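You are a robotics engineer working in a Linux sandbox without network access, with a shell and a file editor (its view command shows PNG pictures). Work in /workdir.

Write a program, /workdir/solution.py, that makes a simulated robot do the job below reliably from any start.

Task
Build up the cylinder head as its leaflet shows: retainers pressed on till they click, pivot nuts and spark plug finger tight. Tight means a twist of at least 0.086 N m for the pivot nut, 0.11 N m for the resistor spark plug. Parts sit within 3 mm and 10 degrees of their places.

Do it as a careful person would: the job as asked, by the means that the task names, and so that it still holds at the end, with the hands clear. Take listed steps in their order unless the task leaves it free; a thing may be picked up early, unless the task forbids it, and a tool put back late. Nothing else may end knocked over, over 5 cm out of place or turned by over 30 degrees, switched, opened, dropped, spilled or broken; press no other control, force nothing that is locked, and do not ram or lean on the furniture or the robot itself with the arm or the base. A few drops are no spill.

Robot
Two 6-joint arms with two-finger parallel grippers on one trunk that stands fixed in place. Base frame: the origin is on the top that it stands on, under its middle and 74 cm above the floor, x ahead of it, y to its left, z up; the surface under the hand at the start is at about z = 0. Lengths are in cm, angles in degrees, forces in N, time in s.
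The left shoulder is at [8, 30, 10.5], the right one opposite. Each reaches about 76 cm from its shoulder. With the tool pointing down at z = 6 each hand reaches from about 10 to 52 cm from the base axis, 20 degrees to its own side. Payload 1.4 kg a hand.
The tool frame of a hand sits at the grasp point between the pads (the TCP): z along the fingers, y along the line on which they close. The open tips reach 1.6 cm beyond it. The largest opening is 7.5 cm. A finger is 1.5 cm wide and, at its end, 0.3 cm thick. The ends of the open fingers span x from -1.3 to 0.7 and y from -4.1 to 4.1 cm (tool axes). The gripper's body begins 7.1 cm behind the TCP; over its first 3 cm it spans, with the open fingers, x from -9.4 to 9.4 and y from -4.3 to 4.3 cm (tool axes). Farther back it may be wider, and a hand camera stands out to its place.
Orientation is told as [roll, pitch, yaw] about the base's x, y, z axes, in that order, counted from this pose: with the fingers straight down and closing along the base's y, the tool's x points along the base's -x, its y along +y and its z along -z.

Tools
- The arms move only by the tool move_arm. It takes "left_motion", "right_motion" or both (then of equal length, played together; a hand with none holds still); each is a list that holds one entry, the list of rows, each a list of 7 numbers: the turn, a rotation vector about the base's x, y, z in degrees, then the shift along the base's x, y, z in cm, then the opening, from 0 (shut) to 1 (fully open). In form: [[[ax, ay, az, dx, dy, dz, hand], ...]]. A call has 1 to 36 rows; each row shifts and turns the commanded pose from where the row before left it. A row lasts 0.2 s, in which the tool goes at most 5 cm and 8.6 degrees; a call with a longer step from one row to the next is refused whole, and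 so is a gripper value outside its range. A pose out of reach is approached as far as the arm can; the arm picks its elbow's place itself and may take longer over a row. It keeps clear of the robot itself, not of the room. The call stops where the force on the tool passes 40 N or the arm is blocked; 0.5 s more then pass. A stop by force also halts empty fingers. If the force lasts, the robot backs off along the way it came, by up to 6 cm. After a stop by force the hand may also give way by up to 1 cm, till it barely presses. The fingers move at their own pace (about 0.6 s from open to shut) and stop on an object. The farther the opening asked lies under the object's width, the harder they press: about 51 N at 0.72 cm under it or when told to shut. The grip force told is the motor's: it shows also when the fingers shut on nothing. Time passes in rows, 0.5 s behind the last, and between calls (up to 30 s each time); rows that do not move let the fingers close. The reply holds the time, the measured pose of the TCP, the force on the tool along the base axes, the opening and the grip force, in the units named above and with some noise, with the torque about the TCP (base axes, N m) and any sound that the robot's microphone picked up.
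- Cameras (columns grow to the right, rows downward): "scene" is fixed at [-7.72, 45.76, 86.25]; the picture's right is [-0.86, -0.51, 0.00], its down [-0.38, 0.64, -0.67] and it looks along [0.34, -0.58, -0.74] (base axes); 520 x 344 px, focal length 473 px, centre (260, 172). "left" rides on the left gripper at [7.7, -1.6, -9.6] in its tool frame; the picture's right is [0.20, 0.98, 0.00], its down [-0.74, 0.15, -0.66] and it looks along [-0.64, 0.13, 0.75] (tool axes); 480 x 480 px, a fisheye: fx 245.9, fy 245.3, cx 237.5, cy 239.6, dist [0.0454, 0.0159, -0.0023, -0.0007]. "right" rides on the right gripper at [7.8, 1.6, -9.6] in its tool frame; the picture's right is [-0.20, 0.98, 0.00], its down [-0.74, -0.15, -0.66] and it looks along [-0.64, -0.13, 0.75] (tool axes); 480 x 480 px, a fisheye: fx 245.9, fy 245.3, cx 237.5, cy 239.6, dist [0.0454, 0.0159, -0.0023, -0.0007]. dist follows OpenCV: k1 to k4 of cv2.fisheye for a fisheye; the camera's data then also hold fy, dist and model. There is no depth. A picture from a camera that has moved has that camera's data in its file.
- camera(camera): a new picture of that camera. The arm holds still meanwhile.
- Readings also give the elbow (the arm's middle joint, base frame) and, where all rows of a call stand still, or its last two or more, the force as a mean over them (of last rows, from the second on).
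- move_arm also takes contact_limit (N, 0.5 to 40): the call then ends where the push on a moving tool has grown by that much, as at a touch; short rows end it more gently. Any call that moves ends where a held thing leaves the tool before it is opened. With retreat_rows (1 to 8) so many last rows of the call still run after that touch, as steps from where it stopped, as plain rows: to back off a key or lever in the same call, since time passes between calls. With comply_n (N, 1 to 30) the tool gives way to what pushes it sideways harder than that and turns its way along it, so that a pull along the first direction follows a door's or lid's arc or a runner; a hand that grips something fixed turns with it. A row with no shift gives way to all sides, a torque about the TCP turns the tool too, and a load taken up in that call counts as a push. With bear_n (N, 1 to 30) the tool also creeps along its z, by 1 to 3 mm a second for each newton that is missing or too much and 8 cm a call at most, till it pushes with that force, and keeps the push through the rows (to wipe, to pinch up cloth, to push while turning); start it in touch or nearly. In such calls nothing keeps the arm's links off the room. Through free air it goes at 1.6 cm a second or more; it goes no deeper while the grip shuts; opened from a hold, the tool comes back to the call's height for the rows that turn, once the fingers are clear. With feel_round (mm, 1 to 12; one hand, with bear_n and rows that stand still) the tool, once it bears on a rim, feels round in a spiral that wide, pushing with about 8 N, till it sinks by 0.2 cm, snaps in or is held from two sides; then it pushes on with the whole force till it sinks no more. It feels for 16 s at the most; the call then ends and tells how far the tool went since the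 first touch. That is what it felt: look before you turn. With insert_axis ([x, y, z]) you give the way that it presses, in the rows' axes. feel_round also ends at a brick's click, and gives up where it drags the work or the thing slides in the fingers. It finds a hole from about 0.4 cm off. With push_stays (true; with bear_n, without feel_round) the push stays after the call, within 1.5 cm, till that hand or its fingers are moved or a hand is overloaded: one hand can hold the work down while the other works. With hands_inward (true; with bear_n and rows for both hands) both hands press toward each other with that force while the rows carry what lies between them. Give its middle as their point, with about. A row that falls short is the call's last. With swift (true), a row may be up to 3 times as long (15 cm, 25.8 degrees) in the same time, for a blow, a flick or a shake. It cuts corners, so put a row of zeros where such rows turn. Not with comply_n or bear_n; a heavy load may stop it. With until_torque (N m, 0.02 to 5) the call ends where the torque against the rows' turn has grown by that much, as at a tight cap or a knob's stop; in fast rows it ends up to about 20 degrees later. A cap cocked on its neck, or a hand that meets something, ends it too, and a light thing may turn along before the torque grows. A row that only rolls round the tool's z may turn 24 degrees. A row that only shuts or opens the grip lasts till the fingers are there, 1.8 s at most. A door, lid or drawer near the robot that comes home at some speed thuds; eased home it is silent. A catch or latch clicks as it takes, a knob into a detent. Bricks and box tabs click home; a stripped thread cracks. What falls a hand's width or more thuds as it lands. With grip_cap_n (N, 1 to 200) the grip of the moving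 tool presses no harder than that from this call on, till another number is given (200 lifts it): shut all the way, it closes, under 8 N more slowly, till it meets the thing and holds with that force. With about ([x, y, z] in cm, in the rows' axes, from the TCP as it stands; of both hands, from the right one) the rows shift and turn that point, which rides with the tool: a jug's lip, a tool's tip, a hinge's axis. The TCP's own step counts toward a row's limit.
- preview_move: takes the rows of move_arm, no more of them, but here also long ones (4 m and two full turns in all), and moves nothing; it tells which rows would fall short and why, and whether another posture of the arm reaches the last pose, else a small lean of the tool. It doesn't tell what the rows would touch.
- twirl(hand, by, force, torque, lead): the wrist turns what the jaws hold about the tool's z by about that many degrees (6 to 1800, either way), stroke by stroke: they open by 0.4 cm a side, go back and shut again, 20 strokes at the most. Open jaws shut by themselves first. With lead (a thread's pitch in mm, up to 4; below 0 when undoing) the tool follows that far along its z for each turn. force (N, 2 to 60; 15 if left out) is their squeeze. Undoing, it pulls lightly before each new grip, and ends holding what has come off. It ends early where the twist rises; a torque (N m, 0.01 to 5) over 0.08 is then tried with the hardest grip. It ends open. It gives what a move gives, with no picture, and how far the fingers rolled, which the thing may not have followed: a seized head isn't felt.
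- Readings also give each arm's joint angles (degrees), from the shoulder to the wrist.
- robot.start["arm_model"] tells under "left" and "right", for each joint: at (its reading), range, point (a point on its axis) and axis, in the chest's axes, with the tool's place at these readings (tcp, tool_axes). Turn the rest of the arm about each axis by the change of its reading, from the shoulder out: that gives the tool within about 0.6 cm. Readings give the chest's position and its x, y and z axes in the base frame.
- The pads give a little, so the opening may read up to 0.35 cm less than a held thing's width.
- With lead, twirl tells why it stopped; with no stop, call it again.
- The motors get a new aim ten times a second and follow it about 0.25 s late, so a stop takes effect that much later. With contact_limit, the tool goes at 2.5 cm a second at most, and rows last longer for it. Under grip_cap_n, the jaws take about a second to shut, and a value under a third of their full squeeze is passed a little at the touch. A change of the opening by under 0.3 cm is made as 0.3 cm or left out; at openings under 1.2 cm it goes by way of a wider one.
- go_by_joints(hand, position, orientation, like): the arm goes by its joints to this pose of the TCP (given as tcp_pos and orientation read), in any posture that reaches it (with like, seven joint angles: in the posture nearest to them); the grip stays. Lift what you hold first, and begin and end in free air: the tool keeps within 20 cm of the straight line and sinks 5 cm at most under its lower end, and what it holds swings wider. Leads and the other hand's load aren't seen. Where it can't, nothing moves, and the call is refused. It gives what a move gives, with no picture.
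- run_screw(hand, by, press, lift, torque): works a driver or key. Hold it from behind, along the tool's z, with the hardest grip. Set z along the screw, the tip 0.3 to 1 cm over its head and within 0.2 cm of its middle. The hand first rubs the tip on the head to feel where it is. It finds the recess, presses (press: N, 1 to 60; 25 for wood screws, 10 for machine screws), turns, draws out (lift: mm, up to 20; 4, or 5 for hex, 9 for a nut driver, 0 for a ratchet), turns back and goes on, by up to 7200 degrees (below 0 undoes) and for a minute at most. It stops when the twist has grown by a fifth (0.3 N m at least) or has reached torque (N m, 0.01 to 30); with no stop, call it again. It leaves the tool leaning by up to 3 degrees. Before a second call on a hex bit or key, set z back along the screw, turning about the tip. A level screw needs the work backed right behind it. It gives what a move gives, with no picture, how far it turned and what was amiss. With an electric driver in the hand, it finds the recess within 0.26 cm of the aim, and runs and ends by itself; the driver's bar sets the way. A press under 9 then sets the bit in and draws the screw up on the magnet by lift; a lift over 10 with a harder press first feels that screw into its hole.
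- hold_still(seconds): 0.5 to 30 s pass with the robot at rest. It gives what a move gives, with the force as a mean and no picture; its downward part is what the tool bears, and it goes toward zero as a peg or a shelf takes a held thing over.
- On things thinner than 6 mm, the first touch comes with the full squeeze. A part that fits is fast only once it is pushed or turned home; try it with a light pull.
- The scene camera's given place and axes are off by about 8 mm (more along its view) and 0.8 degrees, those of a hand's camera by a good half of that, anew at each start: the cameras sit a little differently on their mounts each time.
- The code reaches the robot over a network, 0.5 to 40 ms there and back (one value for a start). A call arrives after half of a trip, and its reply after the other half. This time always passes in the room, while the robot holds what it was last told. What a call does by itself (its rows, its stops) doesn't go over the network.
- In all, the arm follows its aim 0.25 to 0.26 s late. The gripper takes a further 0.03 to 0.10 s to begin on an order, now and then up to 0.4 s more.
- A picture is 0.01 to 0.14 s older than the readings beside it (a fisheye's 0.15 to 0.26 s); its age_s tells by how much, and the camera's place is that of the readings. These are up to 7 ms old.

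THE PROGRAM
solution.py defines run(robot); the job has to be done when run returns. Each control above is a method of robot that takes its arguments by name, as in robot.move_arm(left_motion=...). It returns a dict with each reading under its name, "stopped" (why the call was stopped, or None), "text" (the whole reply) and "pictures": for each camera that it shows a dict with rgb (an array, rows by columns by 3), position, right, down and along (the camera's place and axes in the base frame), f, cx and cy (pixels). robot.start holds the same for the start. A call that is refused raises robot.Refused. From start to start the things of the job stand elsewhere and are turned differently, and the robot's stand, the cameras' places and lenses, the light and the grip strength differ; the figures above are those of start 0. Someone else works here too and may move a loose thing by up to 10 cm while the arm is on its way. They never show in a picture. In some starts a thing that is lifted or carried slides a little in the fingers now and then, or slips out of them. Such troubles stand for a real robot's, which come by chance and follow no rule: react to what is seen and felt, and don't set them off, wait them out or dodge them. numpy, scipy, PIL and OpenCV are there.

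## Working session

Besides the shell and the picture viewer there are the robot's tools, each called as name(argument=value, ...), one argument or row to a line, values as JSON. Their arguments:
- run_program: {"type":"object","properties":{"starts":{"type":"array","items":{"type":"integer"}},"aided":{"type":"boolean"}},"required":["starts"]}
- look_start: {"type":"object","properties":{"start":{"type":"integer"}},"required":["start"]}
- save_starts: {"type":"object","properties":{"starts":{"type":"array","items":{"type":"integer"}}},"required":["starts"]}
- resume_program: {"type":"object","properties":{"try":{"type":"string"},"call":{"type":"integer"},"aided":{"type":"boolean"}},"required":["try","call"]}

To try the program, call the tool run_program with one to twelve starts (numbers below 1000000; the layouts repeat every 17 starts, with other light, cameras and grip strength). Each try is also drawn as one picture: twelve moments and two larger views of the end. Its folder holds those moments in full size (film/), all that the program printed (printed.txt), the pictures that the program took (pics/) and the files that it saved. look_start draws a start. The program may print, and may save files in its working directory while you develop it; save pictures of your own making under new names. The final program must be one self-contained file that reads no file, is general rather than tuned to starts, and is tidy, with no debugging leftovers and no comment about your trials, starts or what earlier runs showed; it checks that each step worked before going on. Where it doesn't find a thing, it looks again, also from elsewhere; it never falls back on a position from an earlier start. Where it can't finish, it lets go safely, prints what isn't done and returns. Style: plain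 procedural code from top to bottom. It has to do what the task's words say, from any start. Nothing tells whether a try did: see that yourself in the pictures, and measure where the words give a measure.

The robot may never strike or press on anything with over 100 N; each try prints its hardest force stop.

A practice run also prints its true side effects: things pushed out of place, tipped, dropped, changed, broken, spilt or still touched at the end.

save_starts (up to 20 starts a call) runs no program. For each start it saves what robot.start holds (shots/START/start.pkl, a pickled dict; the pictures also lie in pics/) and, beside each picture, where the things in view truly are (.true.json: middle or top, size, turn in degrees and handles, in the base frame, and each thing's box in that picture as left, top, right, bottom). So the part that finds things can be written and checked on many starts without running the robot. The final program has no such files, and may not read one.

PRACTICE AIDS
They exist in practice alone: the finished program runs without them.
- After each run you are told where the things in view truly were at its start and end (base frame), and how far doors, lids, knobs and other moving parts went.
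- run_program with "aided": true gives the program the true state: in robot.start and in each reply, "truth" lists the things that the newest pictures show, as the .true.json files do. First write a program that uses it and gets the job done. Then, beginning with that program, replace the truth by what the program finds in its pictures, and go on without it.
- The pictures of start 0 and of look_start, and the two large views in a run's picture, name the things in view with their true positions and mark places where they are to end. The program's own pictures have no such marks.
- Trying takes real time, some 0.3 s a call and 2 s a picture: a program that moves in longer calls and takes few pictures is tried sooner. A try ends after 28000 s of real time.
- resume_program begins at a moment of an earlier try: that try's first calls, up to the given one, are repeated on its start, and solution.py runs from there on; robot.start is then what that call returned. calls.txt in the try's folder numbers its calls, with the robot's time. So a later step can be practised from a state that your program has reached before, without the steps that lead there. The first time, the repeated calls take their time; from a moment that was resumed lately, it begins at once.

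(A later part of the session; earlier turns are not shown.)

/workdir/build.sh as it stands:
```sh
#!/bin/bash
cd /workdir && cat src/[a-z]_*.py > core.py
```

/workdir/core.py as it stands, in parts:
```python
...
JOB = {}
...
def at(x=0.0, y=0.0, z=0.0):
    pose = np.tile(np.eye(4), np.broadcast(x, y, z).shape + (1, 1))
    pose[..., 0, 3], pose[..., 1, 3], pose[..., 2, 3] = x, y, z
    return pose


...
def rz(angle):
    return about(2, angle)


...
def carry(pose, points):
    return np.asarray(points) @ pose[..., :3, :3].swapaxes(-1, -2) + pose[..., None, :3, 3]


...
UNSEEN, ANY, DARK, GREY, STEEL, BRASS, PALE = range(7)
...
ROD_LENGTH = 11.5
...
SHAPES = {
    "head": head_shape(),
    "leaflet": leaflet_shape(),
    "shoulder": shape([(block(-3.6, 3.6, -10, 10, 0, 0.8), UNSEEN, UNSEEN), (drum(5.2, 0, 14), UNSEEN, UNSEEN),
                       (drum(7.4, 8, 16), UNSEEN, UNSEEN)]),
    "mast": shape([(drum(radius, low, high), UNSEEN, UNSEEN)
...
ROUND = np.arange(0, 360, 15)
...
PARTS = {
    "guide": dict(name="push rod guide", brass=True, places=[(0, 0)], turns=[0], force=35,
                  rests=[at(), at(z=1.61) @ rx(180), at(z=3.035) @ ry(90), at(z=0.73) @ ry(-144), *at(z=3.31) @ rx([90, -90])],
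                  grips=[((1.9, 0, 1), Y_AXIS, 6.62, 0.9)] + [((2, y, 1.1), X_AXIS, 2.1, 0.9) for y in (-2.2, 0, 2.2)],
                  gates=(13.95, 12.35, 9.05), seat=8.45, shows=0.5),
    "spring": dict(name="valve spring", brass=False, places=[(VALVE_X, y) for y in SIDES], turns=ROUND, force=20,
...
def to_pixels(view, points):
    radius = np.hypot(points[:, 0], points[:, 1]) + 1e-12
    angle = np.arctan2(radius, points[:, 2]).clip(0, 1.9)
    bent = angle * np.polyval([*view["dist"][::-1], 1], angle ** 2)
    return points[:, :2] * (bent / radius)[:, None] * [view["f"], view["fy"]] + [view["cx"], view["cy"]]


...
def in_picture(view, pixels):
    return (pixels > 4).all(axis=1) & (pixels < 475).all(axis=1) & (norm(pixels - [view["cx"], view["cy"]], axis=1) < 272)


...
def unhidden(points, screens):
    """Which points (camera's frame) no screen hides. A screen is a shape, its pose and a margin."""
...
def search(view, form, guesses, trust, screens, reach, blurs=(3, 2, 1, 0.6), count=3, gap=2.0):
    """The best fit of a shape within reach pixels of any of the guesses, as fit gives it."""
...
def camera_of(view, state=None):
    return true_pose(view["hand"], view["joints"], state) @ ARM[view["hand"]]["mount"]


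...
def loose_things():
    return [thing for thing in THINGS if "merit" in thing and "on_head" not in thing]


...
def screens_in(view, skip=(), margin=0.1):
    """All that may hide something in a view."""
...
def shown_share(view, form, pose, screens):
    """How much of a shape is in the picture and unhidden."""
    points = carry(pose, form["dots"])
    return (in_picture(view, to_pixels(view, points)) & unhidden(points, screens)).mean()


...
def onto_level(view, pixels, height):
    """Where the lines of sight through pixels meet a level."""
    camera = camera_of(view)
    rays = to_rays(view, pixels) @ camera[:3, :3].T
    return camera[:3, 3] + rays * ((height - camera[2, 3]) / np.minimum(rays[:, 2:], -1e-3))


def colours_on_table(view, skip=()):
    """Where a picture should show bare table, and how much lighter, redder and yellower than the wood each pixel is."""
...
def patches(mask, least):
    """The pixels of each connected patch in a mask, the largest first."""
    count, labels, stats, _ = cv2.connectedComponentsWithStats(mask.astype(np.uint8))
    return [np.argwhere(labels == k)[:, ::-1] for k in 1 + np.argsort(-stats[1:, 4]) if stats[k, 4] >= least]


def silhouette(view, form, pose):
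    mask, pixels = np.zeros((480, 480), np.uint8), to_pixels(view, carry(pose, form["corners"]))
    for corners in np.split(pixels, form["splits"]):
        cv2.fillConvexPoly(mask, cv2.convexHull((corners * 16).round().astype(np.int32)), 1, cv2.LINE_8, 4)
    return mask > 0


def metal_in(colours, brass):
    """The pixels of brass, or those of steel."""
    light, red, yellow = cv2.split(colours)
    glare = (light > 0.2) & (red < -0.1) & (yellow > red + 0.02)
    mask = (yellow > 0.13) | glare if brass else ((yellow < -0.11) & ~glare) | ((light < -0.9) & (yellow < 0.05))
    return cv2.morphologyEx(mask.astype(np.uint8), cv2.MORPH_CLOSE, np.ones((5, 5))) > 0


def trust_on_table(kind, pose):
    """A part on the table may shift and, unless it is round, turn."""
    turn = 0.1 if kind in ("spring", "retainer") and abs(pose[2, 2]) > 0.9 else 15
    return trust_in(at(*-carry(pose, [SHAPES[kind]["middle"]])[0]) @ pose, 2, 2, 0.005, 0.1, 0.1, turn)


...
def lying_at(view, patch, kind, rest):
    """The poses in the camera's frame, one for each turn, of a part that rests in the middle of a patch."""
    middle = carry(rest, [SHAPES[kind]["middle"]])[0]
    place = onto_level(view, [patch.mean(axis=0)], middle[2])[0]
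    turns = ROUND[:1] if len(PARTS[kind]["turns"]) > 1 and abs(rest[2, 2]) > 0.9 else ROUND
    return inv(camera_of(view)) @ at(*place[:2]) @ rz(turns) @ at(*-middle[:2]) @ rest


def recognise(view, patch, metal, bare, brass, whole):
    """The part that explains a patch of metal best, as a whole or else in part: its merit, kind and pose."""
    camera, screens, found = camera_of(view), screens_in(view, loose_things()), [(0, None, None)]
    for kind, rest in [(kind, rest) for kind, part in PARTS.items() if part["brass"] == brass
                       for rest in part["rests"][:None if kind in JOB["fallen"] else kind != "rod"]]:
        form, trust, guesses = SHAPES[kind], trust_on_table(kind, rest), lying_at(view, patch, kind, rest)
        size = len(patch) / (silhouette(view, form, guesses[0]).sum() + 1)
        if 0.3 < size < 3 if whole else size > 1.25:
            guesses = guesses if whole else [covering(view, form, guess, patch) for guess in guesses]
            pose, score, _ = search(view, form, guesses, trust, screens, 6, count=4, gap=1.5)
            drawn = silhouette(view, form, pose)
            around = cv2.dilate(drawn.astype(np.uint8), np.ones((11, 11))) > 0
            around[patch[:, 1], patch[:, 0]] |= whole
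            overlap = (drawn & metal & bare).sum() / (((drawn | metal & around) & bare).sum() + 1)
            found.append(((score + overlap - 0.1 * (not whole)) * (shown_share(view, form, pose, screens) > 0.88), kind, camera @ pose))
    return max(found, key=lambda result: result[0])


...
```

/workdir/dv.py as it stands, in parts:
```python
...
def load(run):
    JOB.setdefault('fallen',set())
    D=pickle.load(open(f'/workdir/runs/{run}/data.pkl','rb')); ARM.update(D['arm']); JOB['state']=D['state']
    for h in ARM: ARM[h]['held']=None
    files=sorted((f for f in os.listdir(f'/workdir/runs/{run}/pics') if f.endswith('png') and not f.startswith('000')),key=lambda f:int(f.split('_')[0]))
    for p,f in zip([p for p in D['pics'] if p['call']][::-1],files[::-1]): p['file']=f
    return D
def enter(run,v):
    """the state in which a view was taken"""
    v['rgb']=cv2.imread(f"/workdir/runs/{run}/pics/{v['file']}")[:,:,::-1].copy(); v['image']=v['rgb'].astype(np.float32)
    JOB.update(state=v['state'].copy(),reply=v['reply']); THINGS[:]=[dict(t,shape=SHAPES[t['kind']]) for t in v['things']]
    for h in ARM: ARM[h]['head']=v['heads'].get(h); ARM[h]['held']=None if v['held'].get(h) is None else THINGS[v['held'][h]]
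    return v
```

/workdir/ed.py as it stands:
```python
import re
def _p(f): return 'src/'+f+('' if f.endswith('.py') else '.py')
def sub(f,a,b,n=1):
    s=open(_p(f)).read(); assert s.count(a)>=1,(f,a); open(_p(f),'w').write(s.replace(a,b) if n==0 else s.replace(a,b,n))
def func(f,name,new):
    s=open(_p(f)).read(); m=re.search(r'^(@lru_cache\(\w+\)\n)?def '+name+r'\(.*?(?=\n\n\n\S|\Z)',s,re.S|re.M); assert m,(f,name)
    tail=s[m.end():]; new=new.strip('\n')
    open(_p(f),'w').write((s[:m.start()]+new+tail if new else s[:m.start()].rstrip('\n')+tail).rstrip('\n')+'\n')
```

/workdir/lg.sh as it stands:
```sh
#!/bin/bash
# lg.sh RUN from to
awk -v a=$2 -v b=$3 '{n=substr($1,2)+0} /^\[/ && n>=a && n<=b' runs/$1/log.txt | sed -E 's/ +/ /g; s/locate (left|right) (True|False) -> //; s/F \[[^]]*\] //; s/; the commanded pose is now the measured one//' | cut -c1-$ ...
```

View /workdir/v/a.png

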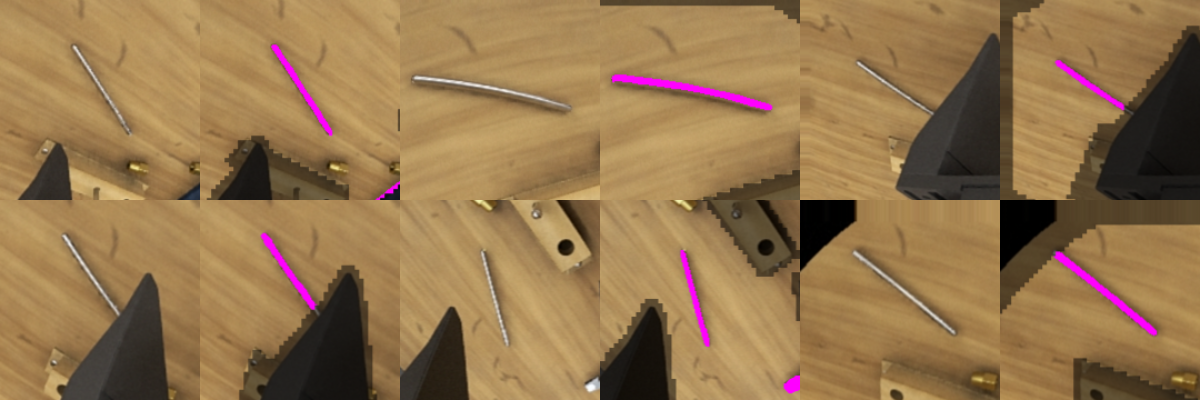

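```bash
cd /workdir; python - <<'E'
from ed import *
func('e_find','lying_at','''def lying_at(view, patch, kind, rest):
    """The poses in the camera's frame of a part that rests in the middle of a patch, along it and in each other turn."""
    middle = carry(rest, [SHAPES[kind]["middle"]])[0]
    place, spread = onto_level(view, [patch.mean(axis=0)], middle[2])[0], np.cov(onto_level(view, patch, middle[2]).T)
    along = np.degrees(np.arctan2(2 * spread[0, 1], spread[0, 0] - spread[1, 1])) / 2
    turns = ROUND[:1] if len(PARTS[kind]["turns"]) > 1 and abs(rest[2, 2]) > 0.9 else ROUND + along
    return inv(camera_of(view)) @ at(*place[:2]) @ rz(turns) @ at(*-middle[:2]) @ rest''')
E
./build.sh; cat > t_rod.py <<'E'
from dv import *
for run,a,b,x,y in (('041_start79',401,521,26.7,-24.5),('041_start80',1130,1470,13.9,7.9),('041_start82',900,990,46.8,-18),('041_start76',278,330,26.6,-27.2)):
  D=load(run); c=np.array([x,y,.3]); n=0
  for p in D['pics']:
    if a<=p['call']<=b and n<8:
        v=enter(run,dict(p)); cam=camera_of(v); px=to_pixels(v,carry(inv(cam),[c])); d=norm(c-cam[:3,3])
        if not in_picture(v,px)[0] or d>36 or not unhidden(carry(inv(cam),[c]),screens_in(v,loose_things()))[0]: continue
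        bare,col=colours_on_table(v,loose_things()); metal=metal_in(col,False)
        P=[(norm(q-px,axis=1).min(),q) for q in patches(metal&bare,100)]
        if not P: continue
        e,q=min(P,key=lambda x:x[0]); rest=PARTS['rod']['rests'][0]; sc=screens_in(v,loose_things()); out=[]
        if e>20: continue
        for look_ in (ANY,GREY,STEEL):
            form=dict(SHAPES['rod'],looks=SHAPES['rod']['looks']*0+[look_,0])
            pose,s,_=search(v,form,core.lying_at(v,q,'rod',rest),trust_on_table('rod',rest),sc,6,count=4,gap=1.5)
            drawn=silhouette(v,form,pose); out.append(f'{s:.2f}+{(drawn&metal&bare).sum()/len(q):.2f}')
        n+=1; print(run[9:],p['call'],f'd {d:.0f} sh {shown_share(v,form,pose,sc):.2f} size {len(q)/drawn.sum():.2f}',*out)
E
python t_rod.py
```

```text
79 404 d 26 sh 1.00 size 0.83 0.64+0.83 0.55+0.95 0.58+0.87
79 408 d 20 sh 1.00 size 0.72 0.70+0.54 0.64+0.60 0.64+0.60
79 420 d 31 sh 0.75 size 0.63 0.54+0.66 0.64+0.98 0.54+0.81
79 422 d 23 sh 0.85 size 0.54 0.48+0.95 0.47+0.68 0.44+0.98
79 434 d 29 sh 1.00 size 0.84 0.50+0.86 0.65+1.00 0.65+0.99
79 445 d 26 sh 0.94 size 0.78 0.44+0.83 0.62+0.80 0.54+0.82
79 470 d 27 sh 0.80 size 0.69 0.46+0.65 0.53+0.69 0.50+0.71
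79 484 d 30 sh 0.73 size 0.49 0.38+0.89 0.44+0.91 0.36+0.91
80 1135 d 23 sh 0.90 size 0.52 0.56+0.28 0.32+0.95 0.33+0.94
80 1137 d 27 sh 0.93 size 0.71 0.52+0.90 0.64+0.92 0.65+0.92
80 1139 d 25 sh 1.00 size 0.97 0.54+0.82 0.66+0.87 0.66+0.87
80 1146 d 23 sh 0.75 size 0.51 0.46+0.83 0.39+0.98 0.38+0.96
80 1160 d 23 sh 1.00 size 0.89 0.59+0.62 0.62+0.84 0.58+0.80
80 1219 d 24 sh 1.00 size 0.83 0.54+0.80 0.53+0.96 0.56+0.87
80 1244 d 26 sh 1.00 size 0.47 0.56+0.87 0.46+0.97 0.40+0.97
80 1406 d 23 sh 1.00 size 0.89 0.48+0.69 0.49+0.91 0.51+0.76
76 283 d 23 sh 1.00 size 0.84 0.65+0.88 0.60+0.87 0.59+0.85
76 285 d 21 sh 1.00 size 0.87 0.56+0.86 0.58+0.92 0.57+0.92
76 288 d 25 sh 0.96 size 0.81 0.73+0.70 0.45+0.90 0.58+0.73
76 310 d 24 sh 1.00 size 0.87 0.47+0.94 0.57+0.96 0.55+0.96
76 320 d 27 sh 1.00 size 0.90 0.50+0.96 0.58+0.81 0.62+0.91
76 323 d 18 sh 1.00 size 0.83 0.61+0.92 0.61+0.95 0.61+0.94
76 325 d 17 sh 1.00 size 0.84 0.63+0.91 0.61+0.95 0.60+0.95
76 329 d 16 sh 0.99 size 0.81 0.66+0.91 0.61+0.94 0.60+0.94
```

```bash
cd /workdir; python - <<'E'
from ed import *
sub('e_find','''    for kind, rest in [(kind, rest) for kind, part in PARTS.items() if part["brass"] == brass
                       for rest in part["rests"][:None if kind in JOB["fallen"] else kind != "rod"]]:''','''    if "rod" in JOB["fallen"] and not brass and (pose := spot_rod(view, patch)) is not None:
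        return 1.6, "rod", pose
    for kind, rest in [(kind, rest) for kind, part in PARTS.items() if part["brass"] == brass and kind != "rod"
                       for rest in part["rests"][:None if kind in JOB["fallen"] else 1]]:''')
sub('e_find','''def recognise(view, patch''','''def spot_rod(view, patch):
    """The pose of a rod on the table if a patch is as long and thin as one, or None."""
    pose = camera_of(view) @ lying_at(view, patch, "rod", PARTS["rod"]["rests"][0])[0]
    _, across, along = carry(inv(pose), onto_level(view, patch, 0.3)).T
    if abs(np.ptp(along) - ROD_LENGTH) < 1.3 and across.std() < 0.35:
        return pose @ at(z=(along.min() + along.max() - ROD_LENGTH) / 2)
    return None


def recognise(view, patch''')
E
./build.sh; python t_lost.py 041_start79 401 521 rod 26.7 -24.5; python t_lost.py 041_start80 1130 1250 rod 13.9 7.9;  ./lg.sh 041_start79 1011 1130 130 | grep -v "feel\|empty_h" | head -40
```

```text
404 d 26 steep 0.84 off 5px n 506 1.60 rod tilt 90
408 d 20 steep 0.94 off 6px n 910 1.60 rod tilt 90
420 d 31 steep 0.68 off 3px n 374 0.68 plug tilt 90
422 d 23 steep 0.86 off 3px n 486 0.57 plug tilt 90
434 d 29 steep 0.90 off 2px n 441 1.60 rod tilt 90
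445 d 26 steep 0.79 off 6px n 733 1.60 rod tilt 90
1135 d 22 steep 0.86 off 0px n 530 0.60 plug tilt 90
1137 d 27 steep 0.74 off 1px n 422 0.70 plug tilt 90
1139 d 24 steep 0.92 off 1px n 842 1.60 rod tilt 90
1146 d 23 steep 0.92 off 0px n 412 0.59 rocker tilt 0
1160 d 22 steep 0.92 off 1px n 930 1.60 rod tilt 90
1219 d 24 steep 0.97 off 0px n 651 1.60 rod tilt 90
[1011] RESULT spring 0 calls 17 True T[29.1, -1.3, 15.5] y56.0 t1 z[14.0, 17.0]
[1034] travel left [32.68 14.37 9.48] 7.50 -> False NO WAY (2s)
[1041] survey (spring) [ 26.73 -11.87 7.97] -> None 
[1041] choose_move spring (-2.50,-2.10) -> (4.98,right,{},None) at [ 22.77 -12.44 1.5 ] lean 20 skew 0.0 w 2.1 
[1043] see_on_table right spring 25 -> False 0.33 [ 22.77 -12.44 1.5 ] T[23.8, -12.3, 1.1] y164.0 t90 z[-0.4, 2.5] 
[1044] pick right spring {} -> False w 3.24 T[23.8, -12.3, 1.1] y164.0 t90 z[-0.4, 2.5] 
[1089] travel right [ 14.94 -48.33 11.14] 7.50 -> False NO WAY (3s)
[1089] travel right [40.74 -9.87 11.92] 7.50 -> False NO WAY (3s)
```

```bash
cd /workdir && ls && wc -l src/*.py && cat build.sh && cat ed.py && cat solution.py && cat dv.py
```

```text
__pycache__
ba.py
ba_fing.pkl
ba_fing.py
ba_head.pkl
ba_head.py
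ba_parts.py
bb.py
build.sh
cal1.pkl
cal1.py
cal2.py
ck
core.py
crop.py
dev.py
dv.py
dv_old.py
dv_old2.py
e1.py
e2.py
e3.py
e4.py
e5.py
e6.py
e7.py
e8.py
ed.py
fall.pkl
fall2.pkl
fall7.pkl
first.py
hand3.pkl
kin.py
lg.sh
models.py
mont.py
p.py
p1.txt
p2.txt
pics
plan_new.txt
plan_old.txt
pr.sh
probe2.pkl
pv.py
rp.py
runs
sfm0.pkl
sfm0.py
shots
show.py
solution.py
springs.pkl
src
src_029
src_030
src_031
src_032
src_034
src_037
src_038
src_old
stand.pkl
start0
sv.py
t1.py
t10.py
t11.py
t12.py
t13.py
t14.py
t15.py
t16.py
t17.py
t2.py
t3.py
t4.py
t5.py
t6.py
t7.py
t8.py
t9.py
t_blue.py
t_body.py
t_ck.py
t_coil.py
t_col.py
t_drift.py
t_drift2.py
t_elb.py
t_fall.py
t_fall2.py
t_fall3.py
t_fall4.py
t_fall5.py
t_fall6.py
t_fall7.py
t_fallm.py
t_gate.py
t_hand.py
t_hand2.py
t_hand3.py
t_hand4.py
t_head.py
t_head2.py
t_insp.py
t_l3.py
t_lag.py
t_leaf.py
t_lean.py
t_level.py
t_lost.py
t_odd.sh
t_part.py
t_pinch.py
t_plan.py
t_probe.py
t_probe2.py
t_probe3.py
t_probe4.py
t_raw.py
t_rev.py
t_rev2.py
t_rim.py
t_rod.py
t_seat.py
t_seen.py
t_self.py
t_self2.py
t_slips.py
t_spot.py
t_spot2.py
t_spring.py
t_spring2.py
t_spring3.py
t_spring4.py
t_spring5.py
t_st.py
t_st2.py
t_tight.py
t_watch.py
t_wig.py
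v
vis.py
x_drop.py
x_right.py
x_wig.py
zoom.py
   193 src/a_base.py
   214 src/b_shapes.py
   295 src/c_see.py
   222 src/d_move.py
   235 src/e_find.py
   175 src/e_survey.py
   196 src/f_plan.py
   293 src/g_handle.py
   317 src/h_fit.py
  2140 total
#!/bin/bash
cd /workdir && cat src/[a-z]_*.py > core.py
import re
def _p(f): return 'src/'+f+('' if f.endswith('.py') else '.py')
def sub(f,a,b,n=1):
    s=open(_p(f)).read(); assert s.count(a)>=1,(f,a); open(_p(f),'w').write(s.replace(a,b) if n==0 else s.replace(a,b,n))
def func(f,name,new):
    s=open(_p(f)).read(); m=re.search(r'^(@lru_cache\(\w+\)\n)?def '+name+r'\(.*?(?=\n\n\n\S|\Z)',s,re.S|re.M); assert m,(f,name)
    tail=s[m.end():]; new=new.strip('\n')
    open(_p(f),'w').write((s[:m.start()]+new+tail if new else s[:m.start()].rstrip('\n')+tail).rstrip('\n')+'\n')
import sys; sys.path.insert(0,'/workdir')
from x_right import run
"""development harness: traces core.run"""
import sys,pickle,time,copy,os,json,traceback
sys.path.insert(0,'/workdir')
import numpy as np, core
from core import *
np.set_printoptions(precision=2,suppress=True,linewidth=200)
NAMES={'push rod guide':'guide','valve spring':'spring','push rod':'rod','rocker arm':'rocker','spring retainer':'retainer','pivot nut':'nut','resistor spark plug':'plug','cylinder head leaflet':'leaflet'}
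LOG=dict(views=[],calls=0,truth=None,stack=[],replies=[],infit=0)
def say(*a): print(f"[{LOG['calls']}]"+' '*len(LOG['stack']),*a)
class Spy:
    def __init__(s,robot,start=None): s.robot=robot; s.start=start or robot.start; s.Refused=robot.Refused; LOG['truth']=robot.start.get('truth')
    def __getattr__(s,n):
        def f(**k):
            try: r=getattr(s.robot,n)(**k)
            except s.Refused as e: say('REFUSED',n,e); raise
            LOG['calls']+=1
            if r.get('truth'): LOG['truth']=r['truth']
            LOG['replies'].append((LOG['calls'],n,'/'.join(LOG['stack']),{a:b for a,b in r.items() if a not in('pictures','truth','arm_model')},{h:ARM[h].get('command') for h in ARM}))
            if n!='camera':
                odd=[l for l in r['text'].split('\n') if l and not l.startswith(('left_','right_','chest','time_s','left joints','right joints','stops so','hardest press'))]
                if odd: say('!',n,'/'.join(LOG['stack']),odd)
            return r
        return f
_view_of=core.view_of
def view_of2(hand,picture):
    v=_view_of(hand,picture)
    if 'view_from' not in LOG['stack']:
        v.update(tag='/'.join(LOG['stack'][-2:]),call=LOG['calls'],truth=LOG['truth'],state=JOB['state'].copy(),mount=ARM[hand].get('mount'),fits=[],
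             things=[{k:x for k,x in t.items() if k!='shape'} for t in THINGS],heads={h:ARM[h].get('head') for h in ARM},held={h:next((i for i,t in enumerate(THINGS) if t is ARM[h]['held']),None) for h in ARM},
             reply={a:b for a,b in JOB['reply'].items() if a.startswith(HANDS)}); LOG['views'].append(v)
        for old in LOG['views'][:-8]:
            if 'rgb' in old and 'keep' in LOG: old.pop('rgb'); old.pop('image')
    return v
core.view_of=view_of2
def kind_of(form): return next((k for k,s in SHAPES.items() if s is form),'coil' if len(form['firsts'])>60 else 'hand')
def wrap_fit(name):
    f=getattr(core,name)
    def g(view,form,*a,**k):
        LOG['infit']+=1
        try: r=f(view,form,*a,**k)
        finally: LOG['infit']-=1
        if not LOG['infit'] and 'fits' in view:
            if 'see_in_hand' not in LOG['stack']: view['fits'].append((kind_of(form),r[0],r[1])); LOG['score_'+('head' if form is SHAPES['head'] else 'part')]=r[1]
        return r
    setattr(core,name,g)
wrap_fit('fit'); wrap_fit('search')
def short(x):
    if isinstance(x,dict): return x.get('kind') or x.get('hand') or '{}'
    if isinstance(x,np.ndarray): return str(x[:3,3]) if x.shape==(4,4) else str(x) if x.size<7 else f'<{x.shape}>'
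    if isinstance(x,(float,np.floating)): return f'{x:.2f}'
    if isinstance(x,(tuple,list)): return '('+','.join(map(short,x))+')' if len(x)<6 else f'<{len(x)}>'
    return str(x)
def trace(name,after=None,enter=False):
    if not hasattr(core,name): return
    f=getattr(core,name)
    def g(*a,**k):
        if enter: say(name,*map(short,a),'...')
        LOG['stack'].append(name); t=time.process_time()
        try: r=f(*a,**k)
        finally: LOG['stack'].pop()
        t=time.process_time()-t
        x=after(r,*a) if after else ''
        if x is not None: say(name,*([] if enter else map(short,a)),'->',short(r),x,f'({t:.0f}s)' if t>2 else '')
        return r
    setattr(core,name,g)
quiet=lambda *a:None
def status(h):
    r=JOB['reply']; return f"F {r[h+'_force']} w {r[h+'_grip_width']}"
def tr(kind,near=None):
    T=[t for t in LOG['truth'] or [] if NAMES.get(t['name'])==kind]
    if near is not None and T: T=[min(T,key=lambda t:norm(np.array(t['centre'])-near))]
    return ' '.join(f"T{t['centre']} y{t['yaw']} t{t['tilt']} z{t['foot_top_z']}" for t in T)
def trt(thing): return tr(thing['kind'],middle_of(thing))
def listing(*a): return '\n'+'\n'.join(f"      {t['kind']} {middle_of(t)} {t.get('merit',0):.2f} {trt(t)}" for t in loose_things())
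def descr_move(r,thing,place):
    if r[1] is None: return ''
    g=r[2]; z=(thing['pose']@g['reaching'])[:3,2]
    return f"at {middle_of(thing)} lean {np.degrees(np.arccos(-z[2])):.0f} skew {g['skew']} w {g['width']}"
def loc(r,h,*a):
    t=ARM[h]['held']; return f"tilt {r[:2,2]*57.3} s {LOG.get('score_head',0):.2f} {LOG.get('score_part',0):.2f} ih {to_step(at(z=-1)@t['in_hand']@inv(at(z=-1)@t['taken']))[[0,1,2,4]]} {status(h)} {trt(t)}"
for n in ('view_from','align','settle','wiggle','reach_for','next_view','let_go','park','calibrate_arm','look_out','scan'): trace(n,quiet)
def in_hand(r,view,others=()):
    a=ARM[view['hand']]; pose=inv(a['mount'])@a['held']['in_hand']; LOG['score_part']=r
    for v,link,_ in [(view,np.eye(4),0),*others]: v['fits'].append((a['held']['kind'],link@pose,r))
trace('see_in_hand',in_hand)
trace('travel',lambda r,*a:None if r else 'NO WAY')
trace('see_head',lambda r,*a:None if r else f"score {LOG['score_head']:.2f}")
trace('see_on_table',lambda r,v,t,*a:f"{max(f[2] for f in v['fits'][-12:] if f[0]!='stand'):.2f} {middle_of(t)}"+('' if r else ' '+trt(t)))
trace('find_head',lambda r:f"{JOB['state'][36:]} {[t['pose'][:2,3] for t in things_of('leaflet')]} {tr('leaflet')}")
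trace('find_stand',lambda r,*a:f"{[t['pose'][:2,3] for t in things_of('rod')]} {tr('rod')}")
trace('see_seated',lambda r,h,t,*a:trt(t)); trace('rise',lambda *a:None)
trace('survey',listing); trace('choose_move',descr_move); trace('locate',loc)
trace('pick',lambda r,h,t,*a:(t.update(taken=t.get('gripped')) or '')+status(h)+' '+trt(t)); trace('feel_table',lambda r,h,*a:f"{carry(tool_now(h),hand_shape(round(width_now(h),1))['corners'])[:,2].min():.2f}")
for n in ('set_down','empty_hand','make_room','watch','press','choose_turn','tighten','insert','pass_gates','seated','choose_clearing','screw'): trace(n)
def ckpt(name):
    J={k:v for k,v in JOB.items() if k not in('robot','reply')}
    pickle.dump((J,ARM,THINGS,LOG['calls'],{k:v for k,v in JOB['robot'].start.items()}),open(f'ck{name}.pkl','wb'))
STEPS=[(kind,place) for kind,part in PARTS.items() for place in part['places']]
_fit_part=core.fit_part
def fit_part2(kind,place,*a):
    n=STEPS.index((kind,place)); ckpt(n); LOG.setdefault('keep',LOG['calls']); print(f"=== step {n} {kind} {place} call {LOG['calls']} t {JOB['reply']['time_s']} cpu {time.process_time():.0f}")
    if n>=LOG.get('stop',99): raise StopIteration
    return _fit_part(kind,place,*a)
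core.fit_part=fit_part2
def save():
    pickle.dump(dict(pics=[{k:x for k,x in v.items() if k not in('image','rgb')} for v in LOG['views']],arm={h:{k:x for k,x in ARM[h].items() if k!='held'} for h in ARM},state=JOB.get('state'),replies=LOG['replies']),open('data.pkl','wb'))
def guarded(f):
    out=sys.stdout; sys.stdout=open('log.txt','w',buffering=1)
    try: f()
    except StopIteration: pass
    except Exception: print(traceback.format_exc())
    finally: save(); print('END calls',LOG['calls'],'pics',len(LOG['views']),'t',JOB['reply']['time_s'],'cpu',round(time.process_time())); sys.stdout=out; print(*[l for l in open('log.txt') if l.startswith(('Not done','END','FAILED'))],sep='')
def run(robot): guarded(lambda:core.run(Spy(robot)))
def restore(robot,run,n):
    J,A,T,c,start=pickle.load(open(f'/workdir/runs/{run}/ck{n}.pkl','rb')); JOB.update(J,robot=Spy(robot,start),reply=robot.start); ARM.update(A); THINGS[:]=T; LOG['calls']=c
    for t in THINGS: t['shape']=SHAPES[t['kind']]
    for h in ARM: ARM[h].setdefault('shunned',[]); ARM[h].setdefault('adrift',False)
def resume(robot,run,n,stop=99):
    restore(robot,run,n); LOG['stop']=stop
    def go():
        for s in STEPS[n:]:
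            if not core.fit_part(*s): print('FAILED',s); break
        for h in HANDS: core.empty_hand(h); core.park(h)
    guarded(go)
def true_part(t):
    k=NAMES[t['name']]; x,y,z=t['centre']; yaw=t['yaw']
    if k=='guide': return at(x,y)@rz(yaw+90)@at(-1)
    if k=='rocker': return at(x,y)@rz(yaw+90)@at(.2)
    if k=='nut': return at(x,y,.75)@rz(yaw-90)@ry(90)@at(z=-1.15)
    if k=='plug': return at(x,y,.97)@rz(yaw-90)@ry(90)@at(z=-3.65)
    if k=='rod': return at(x,y,.4)
    if k=='leaflet': return at(x,y)@rz(yaw+90)
    return at(x,y)
class Fake:
    def __init__(s,start): s.start=start
def offline(start):
    """set up the state from a saved start, with a perfect calibration"""
    d=pickle.load(open(f'/workdir/shots/{start}/start.pkl','rb'))
    T=json.load(open(f'/workdir/shots/{start}/pics/000_scene.true.json'))['things']
    JOB.update(reply=d,robot=Fake(d),state=np.zeros(39),floor=3,lost=[],fallen=set(),random=np.random.default_rng(0)); THINGS.clear(); add_thing('mast',pose=at())
    for h in HANDS: learn_arm(h,d); ARM[h]['mount']=MOUNT[h]; add_thing('shoulder',pose=at(*ARM[h]['base']))
    rods=np.mean([t['centre'] for t in T if t['name']=='push rod'],axis=0)
    JOB['state'][36:38]=rods[:2]-[4.1,-17.9]
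    add_thing('head',on_head=at()); add_thing('stand',pose=at(*rods[:2]))
    for t in T:
        k=NAMES[t['name']]; add_thing(k,pose=true_part(t),**({} if k=='leaflet' else dict(hole=0) if k=='rod' else dict(merit=2)))
def load(run):
    JOB.setdefault('fallen',set())
    D=pickle.load(open(f'/workdir/runs/{run}/data.pkl','rb')); ARM.update(D['arm']); JOB['state']=D['state']
    for h in ARM: ARM[h]['held']=None
    files=sorted((f for f in os.listdir(f'/workdir/runs/{run}/pics') if f.endswith('png') and not f.startswith('000')),key=lambda f:int(f.split('_')[0]))
    for p,f in zip([p for p in D['pics'] if p['call']][::-1],files[::-1]): p['file']=f
    return D
def enter(run,v):
    """the state in which a view was taken"""
    v['rgb']=cv2.imread(f"/workdir/runs/{run}/pics/{v['file']}")[:,:,::-1].copy(); v['image']=v['rgb'].astype(np.float32)
    JOB.update(state=v['state'].copy(),reply=v['reply']); THINGS[:]=[dict(t,shape=SHAPES[t['kind']]) for t in v['things']]
    for h in ARM: ARM[h]['head']=v['heads'].get(h); ARM[h]['held']=None if v['held'].get(h) is None else THINGS[v['held'][h]]
    return v
```

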